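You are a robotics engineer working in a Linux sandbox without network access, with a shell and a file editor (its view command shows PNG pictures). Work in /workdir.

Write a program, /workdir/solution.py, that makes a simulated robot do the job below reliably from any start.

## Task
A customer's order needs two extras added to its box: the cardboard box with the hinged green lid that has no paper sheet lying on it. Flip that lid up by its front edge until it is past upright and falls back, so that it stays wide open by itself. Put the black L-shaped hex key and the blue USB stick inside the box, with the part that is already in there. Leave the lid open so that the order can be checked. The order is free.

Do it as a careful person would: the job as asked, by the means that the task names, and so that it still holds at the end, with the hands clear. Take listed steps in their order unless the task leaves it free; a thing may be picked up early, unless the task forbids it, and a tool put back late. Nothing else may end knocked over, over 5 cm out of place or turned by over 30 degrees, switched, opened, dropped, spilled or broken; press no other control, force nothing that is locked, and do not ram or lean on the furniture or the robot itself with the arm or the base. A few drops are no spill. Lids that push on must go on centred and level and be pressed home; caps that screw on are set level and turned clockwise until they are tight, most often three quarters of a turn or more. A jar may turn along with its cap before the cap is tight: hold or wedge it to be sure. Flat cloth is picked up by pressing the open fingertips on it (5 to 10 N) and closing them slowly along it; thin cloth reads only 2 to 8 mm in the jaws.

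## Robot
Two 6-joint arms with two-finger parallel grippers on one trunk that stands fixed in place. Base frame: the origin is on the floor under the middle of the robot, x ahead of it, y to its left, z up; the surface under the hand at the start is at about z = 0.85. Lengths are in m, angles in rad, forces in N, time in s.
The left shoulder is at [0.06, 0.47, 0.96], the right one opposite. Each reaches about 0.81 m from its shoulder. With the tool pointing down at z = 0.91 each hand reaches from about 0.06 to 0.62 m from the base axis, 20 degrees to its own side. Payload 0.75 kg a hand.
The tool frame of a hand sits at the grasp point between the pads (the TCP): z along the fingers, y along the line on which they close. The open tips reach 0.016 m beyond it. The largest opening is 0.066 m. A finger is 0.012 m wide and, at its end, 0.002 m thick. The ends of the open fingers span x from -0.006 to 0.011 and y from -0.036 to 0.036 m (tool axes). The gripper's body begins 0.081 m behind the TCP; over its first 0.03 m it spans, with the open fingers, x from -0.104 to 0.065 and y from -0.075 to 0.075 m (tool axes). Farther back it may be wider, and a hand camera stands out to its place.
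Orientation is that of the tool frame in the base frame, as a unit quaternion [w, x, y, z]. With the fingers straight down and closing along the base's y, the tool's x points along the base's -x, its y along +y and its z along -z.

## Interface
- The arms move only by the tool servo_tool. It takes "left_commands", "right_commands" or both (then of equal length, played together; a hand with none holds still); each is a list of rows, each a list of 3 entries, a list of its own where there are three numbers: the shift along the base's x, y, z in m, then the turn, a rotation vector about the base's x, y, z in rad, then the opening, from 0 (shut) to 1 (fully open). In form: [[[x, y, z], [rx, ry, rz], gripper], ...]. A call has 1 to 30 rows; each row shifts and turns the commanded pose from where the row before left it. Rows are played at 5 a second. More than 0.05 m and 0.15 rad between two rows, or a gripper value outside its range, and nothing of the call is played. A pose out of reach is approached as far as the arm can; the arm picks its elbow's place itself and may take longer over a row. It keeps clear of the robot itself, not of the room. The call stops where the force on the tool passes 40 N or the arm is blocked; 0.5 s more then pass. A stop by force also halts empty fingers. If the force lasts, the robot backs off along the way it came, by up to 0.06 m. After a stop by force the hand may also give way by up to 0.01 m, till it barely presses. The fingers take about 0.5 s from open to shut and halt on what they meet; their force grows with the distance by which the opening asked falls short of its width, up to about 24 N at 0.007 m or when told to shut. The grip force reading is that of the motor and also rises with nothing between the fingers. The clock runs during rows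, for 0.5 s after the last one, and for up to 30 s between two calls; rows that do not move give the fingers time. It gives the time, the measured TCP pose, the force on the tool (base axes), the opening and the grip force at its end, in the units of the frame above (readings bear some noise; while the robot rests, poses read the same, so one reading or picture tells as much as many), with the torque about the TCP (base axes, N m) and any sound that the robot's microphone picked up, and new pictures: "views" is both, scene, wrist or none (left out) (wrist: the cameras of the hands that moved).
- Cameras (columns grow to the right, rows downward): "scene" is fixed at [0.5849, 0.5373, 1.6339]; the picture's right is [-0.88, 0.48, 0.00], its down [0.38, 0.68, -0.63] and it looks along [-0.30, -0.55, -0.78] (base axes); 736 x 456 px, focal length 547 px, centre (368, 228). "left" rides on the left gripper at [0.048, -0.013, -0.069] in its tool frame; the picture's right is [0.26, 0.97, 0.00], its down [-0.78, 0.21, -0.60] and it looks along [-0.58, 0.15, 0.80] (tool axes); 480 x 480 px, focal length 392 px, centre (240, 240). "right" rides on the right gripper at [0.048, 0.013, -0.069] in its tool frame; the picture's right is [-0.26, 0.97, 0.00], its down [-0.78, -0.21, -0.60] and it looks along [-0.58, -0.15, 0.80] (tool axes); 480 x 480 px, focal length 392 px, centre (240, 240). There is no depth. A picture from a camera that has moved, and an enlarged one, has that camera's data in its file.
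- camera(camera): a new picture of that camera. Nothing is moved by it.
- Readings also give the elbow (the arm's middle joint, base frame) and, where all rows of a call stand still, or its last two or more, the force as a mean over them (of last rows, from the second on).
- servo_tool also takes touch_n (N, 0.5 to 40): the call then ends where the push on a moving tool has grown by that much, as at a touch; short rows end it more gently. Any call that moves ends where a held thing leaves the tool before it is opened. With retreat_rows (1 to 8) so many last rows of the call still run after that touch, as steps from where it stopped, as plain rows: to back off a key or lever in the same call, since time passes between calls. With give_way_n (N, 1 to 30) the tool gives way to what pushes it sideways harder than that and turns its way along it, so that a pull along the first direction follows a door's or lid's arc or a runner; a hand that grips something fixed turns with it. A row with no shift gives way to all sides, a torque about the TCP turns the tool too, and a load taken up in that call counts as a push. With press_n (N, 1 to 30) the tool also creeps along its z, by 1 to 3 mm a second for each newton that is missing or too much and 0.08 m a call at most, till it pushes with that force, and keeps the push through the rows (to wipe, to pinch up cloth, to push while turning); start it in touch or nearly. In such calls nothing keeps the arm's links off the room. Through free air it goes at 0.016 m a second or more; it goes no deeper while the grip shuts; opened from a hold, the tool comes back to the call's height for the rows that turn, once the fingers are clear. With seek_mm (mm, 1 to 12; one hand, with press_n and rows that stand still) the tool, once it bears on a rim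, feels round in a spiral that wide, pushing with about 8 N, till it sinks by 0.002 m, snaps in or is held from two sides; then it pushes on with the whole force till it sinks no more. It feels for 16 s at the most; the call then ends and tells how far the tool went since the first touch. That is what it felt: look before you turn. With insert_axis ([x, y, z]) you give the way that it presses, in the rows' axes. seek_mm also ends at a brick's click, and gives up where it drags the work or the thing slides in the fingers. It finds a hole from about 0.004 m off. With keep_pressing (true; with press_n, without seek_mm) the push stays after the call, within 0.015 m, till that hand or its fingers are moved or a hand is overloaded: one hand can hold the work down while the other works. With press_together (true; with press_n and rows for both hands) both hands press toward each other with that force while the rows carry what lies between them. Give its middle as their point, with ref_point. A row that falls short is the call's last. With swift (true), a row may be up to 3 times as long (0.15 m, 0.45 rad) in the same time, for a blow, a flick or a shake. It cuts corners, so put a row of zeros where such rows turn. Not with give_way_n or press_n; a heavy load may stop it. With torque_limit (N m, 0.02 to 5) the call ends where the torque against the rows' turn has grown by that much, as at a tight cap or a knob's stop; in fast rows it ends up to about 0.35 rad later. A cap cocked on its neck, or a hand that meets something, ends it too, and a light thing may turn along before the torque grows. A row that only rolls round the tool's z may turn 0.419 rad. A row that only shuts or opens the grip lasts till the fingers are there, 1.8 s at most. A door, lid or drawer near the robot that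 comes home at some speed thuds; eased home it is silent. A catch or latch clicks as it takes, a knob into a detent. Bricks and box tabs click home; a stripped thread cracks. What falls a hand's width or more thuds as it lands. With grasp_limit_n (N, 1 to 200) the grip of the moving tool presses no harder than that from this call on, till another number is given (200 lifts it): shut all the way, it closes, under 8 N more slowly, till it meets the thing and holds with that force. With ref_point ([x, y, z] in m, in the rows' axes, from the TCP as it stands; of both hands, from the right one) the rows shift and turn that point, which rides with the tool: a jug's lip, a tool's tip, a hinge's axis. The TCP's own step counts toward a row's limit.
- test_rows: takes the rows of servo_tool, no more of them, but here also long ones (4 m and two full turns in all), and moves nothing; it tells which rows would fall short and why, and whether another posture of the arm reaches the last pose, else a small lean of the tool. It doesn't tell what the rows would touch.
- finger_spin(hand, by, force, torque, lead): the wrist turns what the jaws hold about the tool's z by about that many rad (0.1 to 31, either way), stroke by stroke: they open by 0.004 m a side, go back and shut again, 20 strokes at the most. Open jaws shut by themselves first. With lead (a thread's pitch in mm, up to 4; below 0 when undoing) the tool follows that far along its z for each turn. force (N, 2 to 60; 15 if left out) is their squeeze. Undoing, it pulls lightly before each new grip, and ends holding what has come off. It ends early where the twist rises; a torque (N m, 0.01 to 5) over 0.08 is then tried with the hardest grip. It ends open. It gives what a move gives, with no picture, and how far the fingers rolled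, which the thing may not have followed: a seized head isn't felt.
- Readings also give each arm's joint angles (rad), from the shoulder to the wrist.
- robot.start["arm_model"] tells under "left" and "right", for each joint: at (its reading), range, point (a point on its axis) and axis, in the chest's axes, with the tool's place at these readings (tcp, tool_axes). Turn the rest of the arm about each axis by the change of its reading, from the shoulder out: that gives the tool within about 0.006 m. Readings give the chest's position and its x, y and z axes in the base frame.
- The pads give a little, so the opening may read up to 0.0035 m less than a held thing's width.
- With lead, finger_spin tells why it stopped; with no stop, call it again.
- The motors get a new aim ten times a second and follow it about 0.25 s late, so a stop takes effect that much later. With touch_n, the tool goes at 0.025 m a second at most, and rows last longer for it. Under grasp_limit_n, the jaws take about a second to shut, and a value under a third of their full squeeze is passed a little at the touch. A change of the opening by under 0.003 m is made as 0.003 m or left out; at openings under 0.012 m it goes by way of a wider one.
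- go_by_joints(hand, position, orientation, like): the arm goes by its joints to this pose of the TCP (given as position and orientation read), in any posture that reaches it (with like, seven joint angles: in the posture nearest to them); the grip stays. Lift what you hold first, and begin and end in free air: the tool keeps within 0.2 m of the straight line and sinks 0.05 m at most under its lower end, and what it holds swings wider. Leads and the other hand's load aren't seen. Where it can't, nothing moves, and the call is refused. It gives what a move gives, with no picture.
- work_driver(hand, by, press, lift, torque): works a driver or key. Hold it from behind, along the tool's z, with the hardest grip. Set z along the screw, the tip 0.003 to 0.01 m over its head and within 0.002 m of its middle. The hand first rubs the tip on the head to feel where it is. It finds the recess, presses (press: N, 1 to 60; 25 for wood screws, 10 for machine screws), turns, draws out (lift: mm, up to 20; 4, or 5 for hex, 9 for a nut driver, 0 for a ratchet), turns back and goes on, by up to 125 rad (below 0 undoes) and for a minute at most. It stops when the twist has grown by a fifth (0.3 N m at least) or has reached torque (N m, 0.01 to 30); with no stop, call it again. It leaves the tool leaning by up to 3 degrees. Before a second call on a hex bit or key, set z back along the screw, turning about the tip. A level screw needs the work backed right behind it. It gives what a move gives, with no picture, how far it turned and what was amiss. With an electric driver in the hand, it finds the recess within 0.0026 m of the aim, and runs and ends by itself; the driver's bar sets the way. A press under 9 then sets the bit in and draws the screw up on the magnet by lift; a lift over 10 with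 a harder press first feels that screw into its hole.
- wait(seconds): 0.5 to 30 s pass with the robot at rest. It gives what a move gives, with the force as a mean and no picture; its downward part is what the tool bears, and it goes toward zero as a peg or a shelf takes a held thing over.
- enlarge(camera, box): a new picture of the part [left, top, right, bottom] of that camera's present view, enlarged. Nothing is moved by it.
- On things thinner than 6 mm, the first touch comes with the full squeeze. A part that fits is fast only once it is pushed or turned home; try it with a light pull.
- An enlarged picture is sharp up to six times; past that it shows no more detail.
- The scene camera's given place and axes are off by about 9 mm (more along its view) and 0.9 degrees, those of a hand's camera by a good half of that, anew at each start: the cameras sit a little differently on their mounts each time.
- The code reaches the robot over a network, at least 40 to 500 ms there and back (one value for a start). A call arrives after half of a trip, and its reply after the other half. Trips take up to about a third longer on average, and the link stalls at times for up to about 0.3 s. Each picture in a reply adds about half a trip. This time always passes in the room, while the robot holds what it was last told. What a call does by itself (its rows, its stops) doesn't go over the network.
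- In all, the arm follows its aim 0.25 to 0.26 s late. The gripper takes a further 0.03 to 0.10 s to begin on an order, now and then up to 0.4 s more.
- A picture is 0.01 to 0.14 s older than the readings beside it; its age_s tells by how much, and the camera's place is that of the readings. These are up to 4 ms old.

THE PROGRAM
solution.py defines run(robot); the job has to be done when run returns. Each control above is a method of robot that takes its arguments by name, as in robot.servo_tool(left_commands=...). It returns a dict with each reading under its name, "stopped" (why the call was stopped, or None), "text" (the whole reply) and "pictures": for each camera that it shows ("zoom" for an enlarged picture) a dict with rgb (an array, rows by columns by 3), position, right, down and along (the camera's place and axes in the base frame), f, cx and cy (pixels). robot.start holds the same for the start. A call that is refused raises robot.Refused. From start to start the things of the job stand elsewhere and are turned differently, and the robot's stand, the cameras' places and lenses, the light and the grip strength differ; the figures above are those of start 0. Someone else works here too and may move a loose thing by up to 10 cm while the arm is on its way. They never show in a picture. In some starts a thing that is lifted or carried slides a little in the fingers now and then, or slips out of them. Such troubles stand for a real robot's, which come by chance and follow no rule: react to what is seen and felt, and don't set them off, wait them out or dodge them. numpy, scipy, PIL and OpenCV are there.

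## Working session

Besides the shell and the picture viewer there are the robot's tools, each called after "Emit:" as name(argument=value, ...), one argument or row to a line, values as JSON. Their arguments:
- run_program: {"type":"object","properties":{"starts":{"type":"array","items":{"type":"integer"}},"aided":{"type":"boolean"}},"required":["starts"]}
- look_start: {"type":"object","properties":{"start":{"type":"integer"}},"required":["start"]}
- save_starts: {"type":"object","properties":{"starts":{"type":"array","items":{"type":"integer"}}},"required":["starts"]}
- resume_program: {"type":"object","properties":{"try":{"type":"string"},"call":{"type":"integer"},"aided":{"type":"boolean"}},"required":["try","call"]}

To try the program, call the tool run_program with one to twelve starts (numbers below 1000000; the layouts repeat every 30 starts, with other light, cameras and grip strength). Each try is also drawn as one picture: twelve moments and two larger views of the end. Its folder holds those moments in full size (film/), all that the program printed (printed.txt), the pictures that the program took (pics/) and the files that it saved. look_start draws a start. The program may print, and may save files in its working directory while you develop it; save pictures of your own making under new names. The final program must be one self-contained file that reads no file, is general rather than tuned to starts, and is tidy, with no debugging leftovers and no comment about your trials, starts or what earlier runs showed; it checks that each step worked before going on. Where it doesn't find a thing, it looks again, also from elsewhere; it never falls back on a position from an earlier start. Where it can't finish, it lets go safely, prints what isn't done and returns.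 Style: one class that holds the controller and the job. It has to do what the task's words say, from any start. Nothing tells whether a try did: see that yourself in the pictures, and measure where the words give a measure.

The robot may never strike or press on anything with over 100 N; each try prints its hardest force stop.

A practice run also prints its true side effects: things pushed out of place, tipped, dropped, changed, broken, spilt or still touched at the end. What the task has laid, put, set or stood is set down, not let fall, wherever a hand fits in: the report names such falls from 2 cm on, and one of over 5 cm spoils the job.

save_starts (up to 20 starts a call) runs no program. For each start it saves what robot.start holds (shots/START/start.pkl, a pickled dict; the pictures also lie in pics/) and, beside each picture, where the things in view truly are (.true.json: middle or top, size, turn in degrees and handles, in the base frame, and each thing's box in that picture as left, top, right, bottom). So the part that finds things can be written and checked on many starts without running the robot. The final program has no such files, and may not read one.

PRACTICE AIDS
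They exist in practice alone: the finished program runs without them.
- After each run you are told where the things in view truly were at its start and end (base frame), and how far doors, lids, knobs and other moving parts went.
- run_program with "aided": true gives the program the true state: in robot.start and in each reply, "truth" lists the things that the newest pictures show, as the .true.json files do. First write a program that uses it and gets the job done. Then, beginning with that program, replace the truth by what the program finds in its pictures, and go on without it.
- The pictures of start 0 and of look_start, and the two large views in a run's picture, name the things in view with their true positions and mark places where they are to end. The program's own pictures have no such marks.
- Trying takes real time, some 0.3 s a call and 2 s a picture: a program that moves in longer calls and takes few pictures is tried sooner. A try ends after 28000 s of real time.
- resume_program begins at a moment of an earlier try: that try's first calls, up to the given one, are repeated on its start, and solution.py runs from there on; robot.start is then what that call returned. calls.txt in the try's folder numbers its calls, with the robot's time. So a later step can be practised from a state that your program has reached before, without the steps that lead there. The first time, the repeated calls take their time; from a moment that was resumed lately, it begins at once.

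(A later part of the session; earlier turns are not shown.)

Emit:
run_program(
  starts=[1,2,3,4],
  aided=true,
)

```text
start 1: the program ran to its end; ended at 123 s after 84 calls; force stops 0; side effects: none; picture: runs/014_start1/film.png
truly, at the start (base frame, m): large stock box lid middle [0.356, 0.05, 0.91], turned to -0.0 degrees (shut 0.0, open 165.0); hex key middle [0.423, 0.312, 0.852], turned 24.0 degrees; usb stick middle [0.342, -0.282, 0.854], turned 43.0 degrees; large stock box middle [0.36, 0.05, 0.88], turned -90.0 degrees; rubber stamp middle [0.53, -0.09, 0.889], turned -82.0 degrees; kitchen scale tare button middle [0.527, 0.02, 0.869], slid to -0.0 (shut 0.0, open 0.002); pen middle [0.59, 0.22, 0.855], turned -10.0 degrees; kitchen scale middle [0.61, 0.08, 0.859], turned -87.0 degrees; demo flyer middle [0.385, 0.47, 0.85], its own corners [[0.301, 0.373, 0.85], [0.448, 0.358, 0.85], [0.47, 0.567, 0.85], [0.322, 0.582, 0.85]], 100% lying open; ink pad middle [0.59, -0.19, 0.858], turned -94.0 degrees; grey laptop right key middle [0.625, 0.373, 0.873], slid to -0.0 (shut 0.0, open 0.002)
truly, at the end (base frame, m): large stock box lid middle [0.483, 0.043, 0.931], turned to 162.5 degrees (shut 0.0, open 165.0); hex key middle [0.38, 0.031, 0.89], turned 86.0 degrees; large stock box top [0.372, 0.05, 0.852], turned -93.0 degrees; usb stick middle [0.346, 0.038, 0.892], turned -91.0 degrees; demo flyer middle [0.385, 0.47, 0.85], its own corners [[0.301, 0.373, 0.85], [0.448, 0.358, 0.85], [0.47, 0.567, 0.85], [0.322, 0.582, 0.85]], 100% lying open; index card middle [0.53, -0.37, 0.851], turned -85.0 degrees; lid middle [0.54, -0.51, 1.06], turned -70.0 degrees; rubber stamp middle [0.53, -0.09, 0.889], turned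 -82.0 degrees; ink pad middle [0.59, -0.19, 0.858], turned -94.0 degrees; water bottle middle [0.54, -0.51, 0.956], turned -70.0 degrees; large stock box middle [0.372, 0.05, 0.88], turned -93.0 degrees; large guide block middle [0.37, 0.05, 0.87], turned -91.0 degrees; grey laptop right key middle [0.625, 0.373, 0.873], slid to -0.0 (shut 0.0, open 0.002); grey laptop down key middle [0.625, 0.391, 0.873], slid to -0.0 (shut 0.0, open 0.002); pen middle [0.59, 0.22, 0.855], turned -10.0 degrees; grey laptop end key middle [0.643, 0.373, 0.873], slid to -0.0 (shut 0.0, open 0.002)
truly, parts that move: large stock box lid turns from 0 (shut) to 165 (open) degrees: -0 at the start, -0 to 162.5 on the way, 162.5 at the end; kitchen scale tare button slides from 0 (shut) to 2 (open) mm: -0 at the start, -0 to -0 on the way, -0 at the end; grey laptop right key slides from 0 (shut) to 2 (open) mm: -0 at the start, -0 to -0 on the way, -0 at the end; grey laptop up key slides from 0 (shut) to 2 (open) mm: -0 at the start, -0 to -0 on the way, -0 at the end; grey laptop down key slides from 0 (shut) to 2 (open) mm: -0 at the start, -0 to -0 on the way, -0 at the end; grey laptop left key slides from 0 (shut) to 2 (open) mm: -0 at the start, -0 to -0 on the way, -0 at the end; grey laptop ctrl key slides from 0 (shut) to 2 (open) mm: -0 at the start, -0 to -0 on the way, -0 at the end; grey laptop alt key slides from 0 (shut) to 2 (open) mm: -0 at the start, -0 to -0 on the way, -0 at the end

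start 2: the program ran to its end; ended at 272 s after 190 calls; force stops 0; side effects: none; picture: runs/014_start2/film.png
truly, at the start (base frame, m): large stock box lid middle [0.306, 0.05, 0.91], turned to -0.0 degrees (shut 0.0, open 165.0); hex key middle [0.35, 0.205, 0.852], turned 14.0 degrees; usb stick middle [0.273, -0.176, 0.854], turned -82.0 degrees; large stock box middle [0.31, 0.05, 0.88], turned -90.0 degrees; rubber stamp middle [0.48, -0.09, 0.889], turned -82.0 degrees; pen middle [0.54, 0.22, 0.855], turned -10.0 degrees; ink pad middle [0.54, -0.19, 0.858], turned -94.0 degrees; kitchen scale middle [0.56, 0.08, 0.859], turned -87.0 degrees; demo flyer middle [0.335, 0.47, 0.85], its own corners [[0.25, 0.373, 0.85], [0.398, 0.358, 0.85], [0.42, 0.567, 0.85], [0.272, 0.582, 0.85]], 100% lying open; grey laptop right key middle [0.575, 0.373, 0.873], slid to -0.0 (shut 0.0, open 0.002); grey laptop down key middle [0.575, 0.391, 0.873], slid to -0.0 (shut 0.0, open 0.002); grey laptop end key middle [0.592, 0.373, 0.873], slid to -0.0 (shut 0.0, open 0.002); grey laptop up key middle [0.574, 0.409, 0.873], slid to -0.0 (shut 0.0, open 0.002); index card middle [0.48, -0.37, 0.851], turned -85.0 degrees; grey laptop pgdn key middle [0.61, 0.373, 0.873], slid to -0.0 (shut 0.0, open 0.002); grey laptop left key middle [0.574, 0.427, 0.873], slid to -0.0 (shut 0.0, open 0.002)
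truly, at the end (base frame, m): large stock box lid middle [0.435, 0.044, 0.931], turned to 163.0 degrees (shut 0.0, open 165.0); hex key middle [0.344, 0.211, 0.852], turned 14.0 degrees; large stock box top [0.323, 0.049, 0.852], turned -93.0 degrees; usb stick middle [0.297, 0.034, 0.892], turned -92.0 degrees; demo flyer middle [0.335, 0.47, 0.85], its own corners [[0.25, 0.373, 0.85], [0.398, 0.358, 0.85], [0.42, 0.567, 0.85], [0.272, 0.582, 0.85]], 100% lying open; index card middle [0.48, -0.37, 0.851], turned -85.0 degrees; rubber stamp middle [0.48, -0.09, 0.889], turned -82.0 degrees; ink pad middle [0.54, -0.19, 0.858], turned -94.0 degrees; water bottle middle [0.49, -0.51, 0.956], turned -70.0 degrees; large guide block middle [0.323, 0.049, 0.87], turned -91.0 degrees; large stock box middle [0.323, 0.049, 0.88], turned -93.0 degrees; pen middle [0.54, 0.22, 0.855], turned -10.0 degrees; grey laptop shift key middle [0.592, 0.407, 0.873], slid to -0.0 (shut 0.0, open 0.002); grey laptop enter key middle [0.61, 0.402, 0.873], slid to -0.0 (shut 0.0, open 0.002); grey laptop space key middle [0.573, 0.522, 0.873], slid to -0.0 (shut 0.0, open 0.002); kitchen scale tare button middle [0.477, 0.021, 0.869], slid to -0.0 (shut 0.0, open 0.002)
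truly, parts that move: large stock box lid turns from 0 (shut) to 165 (open) degrees: -0 at the start, -0 to 163 on the way, 163 at the end; grey laptop right key slides from 0 (shut) to 2 (open) mm: -0 at the start, -0 to -0 on the way, -0 at the end; grey laptop down key slides from 0 (shut) to 2 (open) mm: -0 at the start, -0 to -0 on the way, -0 at the end; grey laptop end key slides from 0 (shut) to 2 (open) mm: -0 at the start, -0 to -0 on the way, -0 at the end; grey laptop up key slides from 0 (shut) to 2 (open) mm: -0 at the start, -0 to -0 on the way, -0 at the end; grey laptop pgdn key slides from 0 (shut) to 2 (open) mm: -0 at the start, -0 to -0 on the way, -0 at the end; grey laptop left key slides from 0 (shut) to 2 (open) mm: -0 at the start, -0 to -0 on the way, -0 at the end; grey laptop ctrl key slides from 0 (shut) to 2 (open) mm: -0 at the start, -0 to -0 on the way, -0 at the end
Not done: putting the hex key into the box: the fingers missed the hex key.

start 3: the program ran to its end; ended at 106 s after 79 calls; force stops 0; side effects: none; picture: runs/014_start3/film.png
truly, at the start (base frame, m): large stock box lid middle [0.356, 0.05, 0.91], turned to -0.0 degrees (shut 0.0, open 165.0); hex key middle [0.35, 0.249, 0.852], turned 103.0 degrees; usb stick middle [0.345, -0.117, 0.854], turned -44.0 degrees; large stock box middle [0.36, 0.05, 0.88], turned -90.0 degrees; rubber stamp middle [0.53, -0.09, 0.889], turned -82.0 degrees; kitchen scale tare button middle [0.527, 0.021, 0.869], slid to -0.0 (shut 0.0, open 0.002); pen middle [0.59, 0.22, 0.855], turned -10.0 degrees; demo flyer middle [0.385, 0.47, 0.85], its own corners [[0.3, 0.373, 0.85], [0.448, 0.358, 0.85], [0.47, 0.567, 0.85], [0.322, 0.582, 0.85]],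 100% lying open; kitchen scale middle [0.61, 0.08, 0.859], turned -87.0 degrees; ink pad middle [0.59, -0.19, 0.858], turned -94.0 degrees; grey laptop right key middle [0.625, 0.373, 0.873], slid to -0.0 (shut 0.0, open 0.002)
truly, at the end (base frame, m): large stock box lid middle [0.479, 0.051, 0.934], turned to 159.4 degrees (shut 0.0, open 165.0); hex key middle [0.384, 0.033, 0.89], turned 91.0 degrees; large stock box top [0.369, 0.048, 0.852], turned -88.0 degrees; usb stick middle [0.345, 0.031, 0.892], turned -88.0 degrees; demo flyer middle [0.385, 0.47, 0.85], its own corners [[0.3, 0.373, 0.85], [0.448, 0.358, 0.85], [0.47, 0.567, 0.85], [0.322, 0.582, 0.85]], 100% lying open; index card middle [0.53, -0.37, 0.851], turned -85.0 degrees; rubber stamp middle [0.53, -0.09, 0.889], turned -82.0 degrees; ink pad middle [0.59, -0.19, 0.858], turned -94.0 degrees; water bottle middle [0.54, -0.51, 0.956], turned -70.0 degrees; grey laptop right key middle [0.625, 0.373, 0.873], slid to -0.0 (shut 0.0, open 0.002); grey laptop down key middle [0.625, 0.391, 0.873], slid to -0.0 (shut 0.0, open 0.002); large guide block middle [0.369, 0.048, 0.87], turned -86.0 degrees; large stock box middle [0.369, 0.048, 0.88], turned -88.0 degrees; grey laptop end key middle [0.642, 0.373, 0.873], slid to -0.0 (shut 0.0, open 0.002); grey laptop shift key middle [0.642, 0.407, 0.873], slid to -0.0 (shut 0.0, open 0.002); grey laptop pgdn key middle [0.66, 0.373, 0.873], slid to -0.0 (shut 0.0, open 0.002)
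truly, parts that move: large stock box lid turns from 0 (shut) to 165 (open) degrees: -0 at the start, -0 to 159.4 on the way, 159.4 at the end; kitchen scale tare button slides from 0 (shut) to 2 (open) mm: -0 at the start, -0 to -0 on the way, -0 at the end; grey laptop right key slides from 0 (shut) to 2 (open) mm: -0 at the start, -0 to -0 on the way, -0 at the end; grey laptop up key slides from 0 (shut) to 2 (open) mm: -0 at the start, -0 to -0 on the way, -0 at the end; grey laptop down key slides from 0 (shut) to 2 (open) mm: -0 at the start, -0 to -0 on the way, -0 at the end; grey laptop left key slides from 0 (shut) to 2 (open) mm: -0 at the start, -0 to -0 on the way, -0 at the end; grey laptop ctrl key slides from 0 (shut) to 2 (open) mm: -0 at the start, -0 to -0 on the way, -0 at the end; grey laptop alt key slides from 0 (shut) to 2 (open) mm: -0 at the start, -0 to -0 on the way, -0 at the end

start 4: the program ran to its end; ended at 111 s after 78 calls; force stops 0; side effects: none; picture: runs/014_start4/film.png
truly, at the start (base frame, m): large stock box lid middle [0.356, 0.05, 0.91], turned to -0.0 degrees (shut 0.0, open 165.0); hex key middle [0.319, 0.196, 0.852], turned 144.0 degrees; usb stick middle [0.397, -0.102, 0.854], turned -106.0 degrees; large stock box middle [0.36, 0.05, 0.88], turned -90.0 degrees; rubber stamp middle [0.53, -0.09, 0.889], turned -82.0 degrees; kitchen scale tare button middle [0.527, 0.02, 0.869], slid to -0.0 (shut 0.0, open 0.002); ink pad middle [0.59, -0.19, 0.858], turned -94.0 degrees; pen middle [0.59, 0.22, 0.855], turned -10.0 degrees; kitchen scale middle [0.61, 0.08, 0.859], turned -87.0 degrees
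truly, at the end (base frame, m): large stock box lid middle [0.479, 0.047, 0.934], turned to 159.6 degrees (shut 0.0, open 165.0); hex key middle [0.377, 0.031, 0.89], turned 90.0 degrees; large stock box top [0.368, 0.049, 0.852], turned -91.0 degrees; usb stick middle [0.344, 0.03, 0.892], turned -91.0 degrees; demo flyer middle [0.385, 0.47, 0.85], its own corners [[0.301, 0.373, 0.85], [0.448, 0.358, 0.85], [0.47, 0.567, 0.85], [0.322, 0.582, 0.85]], 100% lying open; index card middle [0.53, -0.37, 0.851], turned -85.0 degrees; rubber stamp middle [0.53, -0.09, 0.889], turned -82.0 degrees; ink pad middle [0.59, -0.19, 0.858], turned -94.0 degrees; water bottle middle [0.54, -0.51, 0.956], turned -70.0 degrees; large guide block middle [0.367, 0.049, 0.87], turned -89.0 degrees; large stock box middle [0.368, 0.049, 0.88], turned -91.0 degrees; grey laptop right key middle [0.625, 0.373, 0.873], slid to -0.0 (shut 0.0, open 0.002); grey laptop shift key middle [0.642, 0.407, 0.873], slid to -0.0 (shut 0.0, open 0.002); grey laptop pgdn key middle [0.66, 0.373, 0.873], slid to -0.0 (shut 0.0, open 0.002); grey laptop space key middle [0.623, 0.522, 0.873], slid to -0.0 (shut 0.0, open 0.002); grey laptop enter key middle [0.66, 0.402, 0.873], slid to -0.0 (shut 0.0, open 0.002)
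truly, parts that move: large stock box lid turns from 0 (shut) to 165 (open) degrees: -0 at the start, -0 to 159.6 on the way, 159.6 at the end; kitchen scale tare button slides from 0 (shut) to 2 (open) mm: -0 at the start, -0 to -0 on the way, -0 at the end; grey laptop down key slides from 0 (shut) to 2 (open) mm: -0 at the start, -0 to -0 on the way, -0 at the end; grey laptop up key slides from 0 (shut) to 2 (open) mm: -0 at the start, -0 to -0 on the way, -0 at the end; grey laptop right key slides from 0 (shut) to 2 (open) mm: -0 at the start, -0 to -0 on the way, -0 at the end; grey laptop left key slides from 0 (shut) to 2 (open) mm: -0 at the start, -0 to -0 on the way, -0 at the end; grey laptop ctrl key slides from 0 (shut) to 2 (open) mm: -0 at the start, -0 to -0 on the way, -0 at the end; grey laptop alt key slides from 0 (shut) to 2 (open) mm: -0 at the start, -0 to -0 on the way, -0 at the end
```

```bash
cd /workdir; ls; ls runs; wc -l dev/*.py; cat dev/mk.sh dev/show.sh
```

```text
dev
pics
runs
shots
solution.py
start0
v
002_start1
004_start20
005_start20
006_start20
007_start20
008_start20
009_start20
010_start1
010_start2
011_start20
011_start5
011_start7
012_start20
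012_start5
013_start0
014_start1
014_start2
014_start3
014_start4
     7 dev/a.py
    25 dev/common.py
    61 dev/ctl.py
    51 dev/dbg.py
   876 dev/final.py
    78 dev/fing.py
    41 dev/fing2.py
    32 dev/head.py
    27 dev/kin.py
    23 dev/off.py
   108 dev/p1.py
   119 dev/p2.py
   223 dev/p3.py
   426 dev/p4.py
    21 dev/rec.py
    12 dev/sh.py
    64 dev/vis.py
    40 dev/x1.py
  2234 total
cd /workdir/dev; cat p1.py p2.py p3.py p4.py > final.py
if [ "$1" = final ]; then cp final.py ../solution.py; else cat final.py rec.py dbg.py > ../solution.py; fi
python -c "exec(open('/workdir/solution.py').read())"
# compact digest of a run
for d in "$@"; do echo "== $d $(cat /workdir/runs/$d/printed.txt 2>/dev/null | tr '\n' ' ' | cut -c1-400)"; grep -E '\] (!|STOP|lift_lid|swing_lid|lid_angle|put_in_box|shows_inside|put_back|watch_box)' /workdir/runs/$d/dbg.txt | sed -E 's/\(<.*>\) ->/->/; s/ +/ /g; s/\.  ?/. /g' | cut -c1-170; done
```

```bash
cd /workdir; cat dev/p1.py dev/p2.py
```

```text
"""Flip the green lid of the box open and lay the hex key and the USB stick inside."""
from functools import partial
from itertools import product
from types import SimpleNamespace

import cv2
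import numpy as np
from scipy.optimize import least_squares
from scipy.spatial.transform import Rotation

HANDS = ("left", "right")
SIDE = {"left": 1, "right": -1}
OTHER = {"left": "right", "right": "left"}
UP = np.array([0.0, 0.0, 1.0])
DOWN = np.diag([-1.0, 1.0, -1.0])
PLAY = np.array([2, 14, 7, 2.5, 3.5, 3]) * 1e-3  # how far each joint trails its aim
FULL_GAP = 0.066
HAND = 0.2  # from the wrist to the TCP
REACH = 0.572  # from the shoulder to the wrist, with the elbow still bent
TIP = np.array([0.0047, 0.0, 0.016])  # middle of the fingers' ends, tool axes
HOOK = np.array([-0.0003, 0.0, 0.016])  # the edge of their ends that leads when they lean

TABLE = 0.85
BOX_X, BOX_Y, BOX_Z = 0.0555, 0.084, 0.061  # half depth, half width, height
LID = 2 * BOX_X
FLAP = 0.015
PART_TOP = 0.038  # the part in the box, above the table
LIFT, SWING, WIDE_OPEN = 58, 156, 150  # degrees: the lid is drawn up, is carried over, counts as open
SURVEY = ((0.22, 0.14, 0.0), (0.22, 0.32, 0.0), (0.4, 0.24, -1.2), (0.3, 0.2, 1.0), (0.2, 0.05, -0.4))  # x, y, yaw

DARK, GREEN, BLUE, TAN = range(4)  # colour channels of a view


def turn(vector):
    return Rotation.from_rotvec(vector).as_matrix()


def angle_axis(matrix):
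    return Rotation.from_matrix(matrix).as_rotvec()


def about_z(yaw):
    return turn([0, 0, yaw])


def facing(yaw=0.0, pitch=0.0):
    """Tool axes for fingers that point down and lean forward, in the direction yaw, by pitch."""
    return about_z(yaw) @ turn([0, -pitch, 0]) @ DOWN


def outline(corners, height):
    """The edges of a level polygon. Every edge has the thing on its left."""
    points = np.array([[x, y, height] for x, y in corners])
    return np.stack([points, np.roll(points, -1, axis=0)], axis=1)


def rectangle(half_x, half_y, height):
    return outline([(-half_x, -half_y), (half_x, -half_y), (half_x, half_y), (-half_x, half_y)], height)


KEY_EDGES = outline([(-0.057, -0.0027), (0.038, -0.0027), (0.038, 0.0333), (0.0326, 0.0333),
                     (0.0326, 0.0027), (-0.057, 0.0027)], 0.0025)
RIM_EDGES = rectangle(BOX_X, BOX_Y, BOX_Z)
WALL_EDGES = np.array([[[-BOX_X, BOX_Y, BOX_Z], [-BOX_X, BOX_Y, 0]],
                       [[-BOX_X, BOX_Y, 0], [-BOX_X, -BOX_Y, 0]],
                       [[-BOX_X, -BOX_Y, 0], [-BOX_X, -BOX_Y, BOX_Z]]])

# forms: the outline, lying either way up. channel, contrast: what sets it off. grid, inside, outside:
# where the search samples it. width: of its thickest part. yaws: the turns to try. likely, sure: the
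# scores that a search and a fit must reach. tilt: how far a fit may correct the hand's tilt.
# grips: where it can be taken, and which way it runs there. held: the gaps that it gives in the jaws.
# berth: where its middle is laid in the box.
SHUT_BOX = SimpleNamespace(
    name="box with the green lid", forms=[RIM_EDGES], channel=GREEN, contrast=0.08, grid=0.004, inside=0.012,
    outside=0.012, width=LID, yaws=np.radians(np.arange(-48, 49, 6)), likely=0.2, sure=0.5, tilt=0.05)
OPEN_BOX = SimpleNamespace(
    name="open box", forms=[RIM_EDGES], channel=DARK, contrast=0.12, grid=0.003, inside=0.007,
    outside=0.009, width=LID, yaws=np.radians(np.arange(-48, 49, 4)), likely=0.5, sure=0.65, tilt=0.05)
KEY = SimpleNamespace(
    name="hex key", forms=[KEY_EDGES, KEY_EDGES[:, ::-1] * [1, -1, 1]], channel=DARK, contrast=0.2,
    grid=0.002, inside=0.0027, outside=0.007, width=0.006, yaws=np.radians(np.arange(0, 360, 4)),
    likely=0.62, sure=0.62, tilt=0.03, grips=(0.0, -0.015, 0.015, -0.035), opening=0.024,
    held=(0.001, 0.009), berth=(0.014, 0.0))
KEY_ARM = SimpleNamespace(
    name="key's long arm", forms=[rectangle(0.03, 0.0027, 0.0025)[::2]], channel=DARK, contrast=0.15,
    grid=0.001, inside=0.0027, outside=0.004, width=0.006, yaws=np.radians(np.arange(0, 180, 4)), likely=0.6)
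STICK = SimpleNamespace(
    name="USB stick", forms=[rectangle(0.023, 0.0093, 0.0055)], channel=BLUE, contrast=0.15,
    grid=0.0015, inside=0.003, outside=0.005, width=0.02, yaws=np.radians(np.arange(0, 180, 6)),
    likely=0.45, sure=0.5, tilt=0.03, grips=(0.0, -0.01, 0.01), opening=0.038,
    held=(0.005, 0.024), berth=(-0.024, 0.012))


class Setback(Exception):
    """Something did not work, and may be tried again."""


class NotFound(Setback):
    """A thing shows in none of the views."""


class Unfinished(Exception):
    """A step of the job has been given up."""


class Job:
    """Controller and job: arm model and motion, seeing, the lid, the two extras."""

    def __init__(self, robot):
        self.robot = robot
        self.state = dict(robot.start)
        chest, axes = np.array(self.state["chest position"]), np.array(self.state["chest axes"]).T
        self.arms = {}
        for hand in HANDS:
            model = robot.start["arm_model"][hand]
            live = np.linalg.norm(model["axis"], axis=1) > 0.5
            directions = np.array(model["axis"])[live] @ axes.T
            self.arms[hand] = SimpleNamespace(
                live=live, at=np.array(model["at"])[live],
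                points=np.array(model["point"])[live] @ axes.T + chest,
                directions=directions / np.linalg.norm(directions, axis=1)[:, None],
                shoulder=axes @ model["point"][1] + chest, tcp=axes @ model["tcp"] + chest,
                tool=Rotation.from_matrix(axes @ np.array(model["tool_axes"]).T).as_matrix(),
                trail=np.zeros(6), opening=1.0, tilt=np.zeros(3),
                camera=None, camera_shift=np.zeros(3), calibrated=False, darkness=np.inf)
            self.arms[hand].aim = self.joints(hand)
        self.box = None
        self.last_seen = {}

    # ------------------------------------------------------------------ arm model and motion

    def joints(self, hand):
        return np.array(self.state[hand + "_joint angles"])[self.arms[hand].live]

    def pose(self, hand):
        w, x, y, z = self.state[hand + "_orientation"]
        return np.array(self.state[hand + "_position"]), Rotation.from_quat([x, y, z, w]).as_matrix()

    def gap(self, hand):
        return self.state[hand + "_finger_gap"]

    def forward(self, hand, joints):
        """Place, axes and Jacobian of the tool at these joint angles."""
        arm = self.arms[hand]
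        axes, shift, points, directions = np.eye(3), np.zeros(3), [], []
        for point, direction, change in zip(arm.points, arm.directions,
                                            turn(arm.directions * (joints - arm.at)[:, None])):
            points.append(axes @ point + shift)
            directions.append(axes @ direction)
            shift = shift + axes @ (point - change @ point)
            axes = axes @ change
        tcp = axes @ arm.tcp + shift
        return tcp, axes @ arm.tool, np.hstack([np.cross(directions, tcp - points), directions]).T

    def inverse(self, hand, tcp, tool, joints):
        """Joint angles for a pose, near the given ones, or None if it is out of reach."""
        for _ in range(40):
            place, axes, jacobian = self.forward(hand, joints)
            error = np.r_[tcp - place, angle_axis(tool @ axes.T)]
            if np.abs(error).max() < 1e-5:
                return joints
            change = np.linalg.solve(jacobian.T @ jacobian + 1e-5 * np.eye(6), jacobian.T @ error)
            joints = joints + change / max(1, np.abs(change).max() / 0.3)
        return None

    def play(self, hand, rows, **options):
        """Play rows; False if the call was stopped."""
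        for first in range(0, len(rows), 30):
            reply = self.robot.servo_tool(**{hand + "_commands": rows[first:first + 30]}, **options)
            self.state.update(reply)
            if reply["stopped"]:
                self.arms[hand].aim = self.joints(hand) + PLAY * self.arms[hand].trail
                return False
        return True

    def hold(self, hand, count, gap=None, **options):
        """Rows that stand still, while the fingers go to a gap or the tool feels its way."""
        if gap is not None:
            self.arms[hand].opening = min(gap / FULL_GAP, 1.0)
        return self.play(hand, [[[0, 0, 0], [0, 0, 0], self.arms[hand].opening]] * count, **options)

    def follow(self, hand, poses, **options):
        """Pass through poses, a row each, leading every joint by what it trails."""
        joints = self.joints(hand)
        now = self.inverse(hand, *self.pose(hand), joints)
        joints = joints if now is None else now
        aim, trail, rows = self.arms[hand].aim, self.arms[hand].trail, []
        place, axes, _ = self.forward(hand, aim)
        for tcp, tool in poses:
            goal = self.inverse(hand, tcp, tool, joints)
            if goal is None:
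                break
            way = np.where(np.abs(goal - joints) > 0.002, np.sign(goal - joints), trail)
            aim, trail, joints = aim + goal - joints + PLAY * (way - trail), way, goal
            new_place, new_axes, _ = self.forward(hand, aim)
            shift, spin = new_place - place, angle_axis(new_axes @ axes.T)
            parts = int(max(np.linalg.norm(shift) / 0.049, np.linalg.norm(spin) / 0.148)) + 1
            rows += [[(shift / parts).tolist(), (spin / parts).tolist(), self.arms[hand].opening]] * parts
            place, axes = new_place, new_axes
        self.arms[hand].aim, self.arms[hand].trail = aim, trail
        return self.play(hand, rows, **options) and goal is not None

    @staticmethod
    def lean_and_yaw(tool):
        """Split tool axes into the turn that leans the fingers off straight down, and a yaw."""
        axis = np.cross(-UP, tool[:, 2])
        lean = axis * np.arccos(np.clip(-tool[2, 2], -1, 1)) / max(np.linalg.norm(axis), 1e-9)
        upright = turn(-lean) @ tool
        return np.r_[lean[:2], np.arctan2(-upright[1, 0], -upright[0, 0])]

    def go(self, hand, tcp, tool=None, within=None, step=0.03, **options):
        """Go straight to a pose, and correct what is left if that is more than within."""
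        tool = self.pose(hand)[1] if tool is None else tool
        for attempt in range(4):
            place, axes = self.pose(hand)
            if attempt and (within is None or np.linalg.norm(tcp - place) < within):
                break
            first, last = self.lean_and_yaw(axes), self.lean_and_yaw(tool)
            count = int(max(np.linalg.norm(tcp - place) / step, np.linalg.norm(last - first) / 0.12)) + 1
            poses = []
            for t in np.arange(1, count + 1) / count:
                x, y, yaw = first + t * (last - first)
                poses.append((place + t * (tcp - place), turn([x, y, 0]) @ facing(yaw)))
            if not self.follow(hand, poses, **options):
                return False
        return True
```

```bash
cd /workdir; cat dev/p3.py
```

```text
    # ------------------------------------------------------------------ seeing

    def look(self, camera):
        """A new picture as colour channels, with its camera and the part that the fingers leave free."""
        picture = self.robot.camera(camera=camera)["pictures"][camera]
        rgb = cv2.GaussianBlur(picture["rgb"].astype(np.float32), (0, 0), 0.7)
        light = rgb.sum(axis=2)
        white = np.median(rgb[light >= np.percentile(light, 75)], axis=0)
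        r, g, b = np.moveaxis(rgb / np.maximum(white, 1), 2, 0)
        dark = -0.5 * np.log((r + g + b) / 3 + 0.2)
        green = (g - r - 2 * np.maximum(b - g, 0)) / (g + r + 0.2)
        blue = 1.5 * (b - g - 0.3 * np.abs(g - r)) / (b + g + 0.2)
        tan = 2 * (r - b) / (r + b + 0.3)
        eye = np.array(picture["position"], float)
        view = SimpleNamespace(
            image=np.dstack([dark, np.maximum(green, 0), np.maximum(blue, 0), tan]).astype(np.float32),
            free=np.pad(np.ones(np.subtract(light.shape, 4), np.float32), 2),
            eye=eye, axes=np.array([picture["right"], picture["down"], picture["along"]], float).T,
            f=picture["f"], centre=np.array([picture["cx"], picture["cy"]]) - 0.5,
            hand=camera if camera in HANDS else None, tcp=eye, tilt=np.zeros(3))
        if view.hand:
            self.ride_on_hand(view)
        return view

    def ride_on_hand(self, view):
        """Give a hand's view its true place on the hand and the hand's tilt, and mask the fingers."""
        arm = self.arms[view.hand]
        if arm.camera is None:
            tcp, tool = self.pose(view.hand)
            arm.camera = tool.T @ (view.eye - tcp), tool.T @ view.axes
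        view.tool = view.axes @ arm.camera[1].T
        view.tcp = view.eye - view.tool @ arm.camera[0]
        view.gap = self.gap(view.hand)
        if view.gap > FULL_GAP - 0.002 and not arm.calibrated:
            self.calibrate(view)
        lines = self.finger_lines(view, arm.camera_shift)
        for end, inner, outer in (lines[:3], lines[3:, ::-1]):
            shape = np.int32([end[0], end[1], outer[0], outer[0] + 12 * (outer[1] - outer[0]),
                              inner[1] + 12 * (inner[0] - inner[1])])
            cv2.fillPoly(view.free, [shape], 0)
            cv2.polylines(view.free, [shape], True, 0, 12)
        view.eye, view.tilt = view.eye + view.tool @ arm.camera_shift, arm.tilt

    @staticmethod
    def pixels(view, points, tilt=None):
        """Where points show, with the hand tilted about its TCP from where it is read."""
        tilted = (points - view.tcp) @ turn(view.tilt if tilt is None else tilt) + view.tcp
        seen = (tilted - view.eye) @ view.axes
        return view.centre + view.f * seen[..., :2] / np.maximum(seen[..., 2:], 1e-3)

    @staticmethod
    def sample(image, pixels):
        pixels = pixels.astype(np.float32)
        return cv2.remap(image, pixels[..., 0], pixels[..., 1], cv2.INTER_LINEAR)

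    def finger_lines(self, view, shift):
        """Where the end, inner and outer edge of each finger show if the camera is off by shift."""
        half = view.gap / 2 + 0.0003
        near, far = np.array([0.0098, half, 0.016]), np.array([-0.0003, half, 0.016])
        outer = near + [0, 0.0013, 0]
        finger = np.array([[far, near], [far + [-0.0109, 0.0027, -0.035], far],
                           [outer, outer + [0.0053, 0.0102, -0.025]]])
        both = np.concatenate([finger * [1, -1, 1], finger[:, ::-1]])
        return self.pixels(view, (both - shift) @ view.tool.T + view.tcp, np.zeros(3))

    def calibrate(self, view):
        """Find the camera's place on its mount from the open fingers, which stay dark in every view."""
        arm = self.arms[view.hand]
        arm.darkness = np.minimum(arm.darkness, view.image[..., [DARK, DARK]])
        steady = SimpleNamespace(image=arm.darkness, free=view.free)
        shift, strength = self.align(steady, lambda x: self.finger_lines(view, x), [[DARK]] * 6,
                                     np.zeros(3), [0.004, 0.003, 0.006], (50, 20, 8, 4))
        strength = np.sort(np.nan_to_num(strength))
        if strength[1] > 0.4:
            arm.camera_shift, arm.calibrated = shift, strength[0] > 0.55

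    def find_edge(self, view, line, channels, reach):
        """The straight edge within reach of line whose left is highest in one of the channels."""
        a, b = line
        length = np.linalg.norm(b - a)
        points = a + np.linspace(0.06, 0.94, int(np.clip(length / 3, 8, 60)))[:, None] * (b - a)
        seen = self.sample(view.free, points[None])[0] > 0.99
        if length < 4 or seen.sum() < 5:
            return None
        left = np.array([b[1] - a[1], a[0] - b[0]]) / length
        points = points[seen]
        step = max(reach / 14, 0.25)
        count, half = int(np.ceil(reach / step)), max(1.5, step) * left
        grid = points[:, None] + np.arange(-count, count + 1)[:, None] * step * left
        rise = self.sample(view.image, grid + half) - self.sample(view.image, grid - half)
        rise = np.tanh(rise[..., channels].max(axis=2) / 0.15) * (self.sample(view.free, grid) > 0.99)
        run = np.linalg.norm(points - points[0], axis=1)
        first, last = np.mgrid[:2 * count + 1, :2 * count + 1].reshape(2, -1)
        slight = np.abs(first - last) * step <= max(1, 0.2 * run[-1])
        first, last = first[slight], last[slight]
        columns = np.rint(first[:, None] + (last - first)[:, None] * run / run[-1]).astype(int)
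        score = rise[np.arange(len(points)), columns].mean(axis=1)
        best = np.argmax(score * (1 - 0.15 * ((first - count) ** 2 + (last - count) ** 2) / count ** 2))
        return np.array([grid[0, first[best]], grid[-1, last[best]]]), max(score[best], 0), seen.mean() * length

    def align(self, view, lines, channels, guess, spread, reaches):
        """Fit the values of lines() to the view; also gives how well each edge shows (NaN: hidden)."""
        offset = np.zeros(len(guess))
        for reach in reaches:
            found = [self.find_edge(view, line, wanted, reach)
                     for line, wanted in zip(lines(guess + offset * spread), channels)]
            strength = np.array([edge[1] if edge else np.nan for edge in found])
            used = np.flatnonzero(strength > 0)
            if not len(used):
                break
            ends = np.array([found[k][0] for k in used])
            weight = np.array([min(found[k][1] / 0.4, 1) * min(found[k][2] / 60, 2) ** 0.5 for k in used])
            soft = max(reach / 3, 1.5)

            def errors(values):
                model = lines(guess + values * spread)[used]
                along, off = model[:, 1] - model[:, 0], ends - model[:, :1]
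                miss = off[..., 0] * along[:, 1:] - off[..., 1] * along[:, :1]
                miss /= np.linalg.norm(along, axis=1)[:, None] * soft
                miss = np.sign(miss) * np.sqrt(np.log1p(miss ** 2)) * soft / max(1, reach / 8)
                return np.r_[(weight[:, None] * miss).ravel(), values]

            offset = least_squares(errors, offset, max_nfev=30).x
        return guess + offset * spread, strength

    def search(self, view, thing, near=(0.39, 0.0), within=(0.21, 0.55), level=TABLE):
        """The likeliest places of a thing on the table, best first, from the view seen from above."""
        grid = thing.grid
        rim = int((np.abs(thing.forms[0][..., :2]).max() * 1.5 + thing.outside) / grid) + 2
        xs, ys = (near[k] + grid * np.arange(-int(within[k] / grid) - rim, int(within[k] / grid) + rim + 1)
                  for k in (0, 1))
        plane = np.stack(np.meshgrid(xs, ys, [level + thing.forms[0][0, 0, 2]], indexing="ij"), axis=-1)
        pixels = self.pixels(view, plane[:, :, 0])
        free = self.sample(view.free, pixels) > 0.99
        top = self.sample(view.image, pixels) * free[..., None]
        image = np.ascontiguousarray(top[..., thing.channel])
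        high = cv2.dilate(image, np.ones((3, 3), np.uint8)) if thing in (KEY, KEY_ARM) else image
        low = image + (np.maximum(top[..., DARK] - 0.12, 0) if thing in (KEY, STICK) else 0)
        size = int(thing.width / grid / 2) // 2 * 2 + 1
        likely = cv2.dilate(image, np.ones((size, size), np.uint8)) - cv2.erode(low, np.ones((3 * size + 4,) * 2, np.uint8))
        seeds = np.flatnonzero(np.pad(((likely > 0.5 * thing.contrast) & free)[rim:-rim, rim:-rim], rim))
        best, choice = np.zeros(len(seeds)), np.zeros((len(seeds), 2), int)
        for f, edges in enumerate(thing.forms):
            a, b = edges[:, :1, :2], edges[:, 1:, :2]
            length = np.linalg.norm(b - a, axis=2, keepdims=True)
            left, short = (b - a)[..., ::-1] * [-1, 1] / length, length < 0.01
            points = a + (b - a) * np.where(short, 0.5, np.linspace(0.2, 0.8, 4)[:, None])
            probes = np.array([points + (thing.inside + 0.004 * short) * left,
                               points - (thing.outside + 0.002 * short) * left])
            for y, yaw in enumerate(thing.yaws):
                cells = np.rint(probes @ about_z(yaw)[:2, :2].T / grid).astype(int) @ [len(ys), 1]
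                inside, outside = cells[..., None] + seeds
                rise = np.tanh((high.take(inside) - low.take(outside)) / thing.contrast)
                shown = np.where(free.take(inside) & free.take(outside), rise, 0.35).mean(axis=1)
                score = 0.75 * shown.mean(axis=0) + 0.25 * shown.min(axis=0)
                choice[score > best] = f, y
                best = np.maximum(best, score)
        spots, places = plane.reshape(-1, 3)[seeds] * [1, 1, 0] + level * UP, []
        while len(places) < 4 and best.max(initial=0) > 0:
            k = np.argmax(best)
            places.append(SimpleNamespace(at=spots[k], yaw=thing.yaws[choice[k, 1]], tilt=view.tilt,
                                          edges=thing.forms[choice[k, 0]], score=best[k]))
            best[np.linalg.norm(spots - spots[k], axis=1) < 0.05] = 0
        return places

    def fit(self, view, thing, place):
        """Refine a place together with the hand's true tilt, so that it is right as seen from the TCP."""
        edges, channels = place.edges, [[thing.channel]] * len(place.edges)
        if thing is SHUT_BOX:
            channels = [[GREEN, DARK]] * 4
            if self.local(place, view.eye)[0] < -BOX_X - 0.04:
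                edges, channels = np.concatenate([edges, WALL_EDGES]), channels + [[DARK]] * 3

        def lines(x):
            return self.pixels(view, edges @ about_z(x[3]).T + x[:3], [x[4], x[5], 0])

        guess = np.r_[place.at, place.yaw, place.tilt[:2]]
        spread = np.array([0.04, 0.04, 0.012, 0.3, thing.tilt, thing.tilt])
        fits = []
        for reaches in ((28, 12, 4, 3), (14, 6, 3), (7, 3, 3)):
            x, strength = self.align(view, lines, channels, guess, spread, reaches)
            strength = strength[:len(place.edges)]
            seen = np.isfinite(strength)
            shown = strength[seen] if seen.any() else np.zeros(1)
            score = 0.6 * shown.mean() + 0.4 * shown.min() - 0.015 * np.sum(((x - guess) / spread) ** 2)
            fits.append(SimpleNamespace(at=x[:3], yaw=x[3], tilt=np.r_[x[4:], 0], edges=place.edges,
                                        view=view, hidden=np.sum(~seen), score=score - 0.05 * np.sum(~seen)))
        return max(fits, key=lambda fitted: fitted.score)

    def spot(self, view, thing, near, within=0.13):
        """The fitted place of a thing that shows near a point, or None."""
        rough = self.search(view, thing, near, (within, within))
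        fits = [self.fit(view, thing, place) for place in rough if place.score > 0.6 * max(rough[0].score, thing.likely)]
        fits = [fitted for fitted in fits if fitted.score > thing.sure and abs(fitted.at[2] - TABLE) < 0.035]
        return max(fits, key=lambda fitted: fitted.score, default=None)

    def lid_angle(self, box):
        """The lid's angle in degrees, from the view that the box was fitted in; None if it does not show."""
        view = box.view
        top = self.placed(box, list(product(np.linspace(-0.045, 0.045, 7), np.linspace(-0.07, 0.07, 9), [BOX_Z])))
        if np.mean(self.sample(view.image, self.pixels(view, top[None], box.tilt))[..., GREEN] > 0.1) > 0.3:
            return 0
        angles = np.arange(100, 181, 2.5)
        hinge, half = np.array([BOX_X, 0, BOX_Z]), np.array([0, BOX_Y, 0])
        scores = []
        for angle in np.radians(angles):
            end = hinge + LID * np.array([-np.cos(angle), 0, np.sin(angle)])
            edges = np.array([[hinge - half, end - half], [end - half, end + half], [end + half, hinge + half]])
            lines = self.pixels(view, self.placed(box, edges), box.tilt)
            found = [edge for line in lines if (edge := self.find_edge(view, line, [TAN, DARK], 2.5))]
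            scores.append(sum(edge[1] * edge[2] for edge in found) / max(sum(edge[2] for edge in found), 150))
        return angles[np.argmax(scores)] if max(scores) > 0.25 else None

    @staticmethod
    def placed(place, points):
        """Points of a thing in the base frame."""
        return np.asarray(points) @ about_z(place.yaw).T + place.at

    @staticmethod
    def local(place, points):
        """Points of the base frame in a thing's own frame."""
        return (np.asarray(points) - place.at) @ about_z(place.yaw)
```

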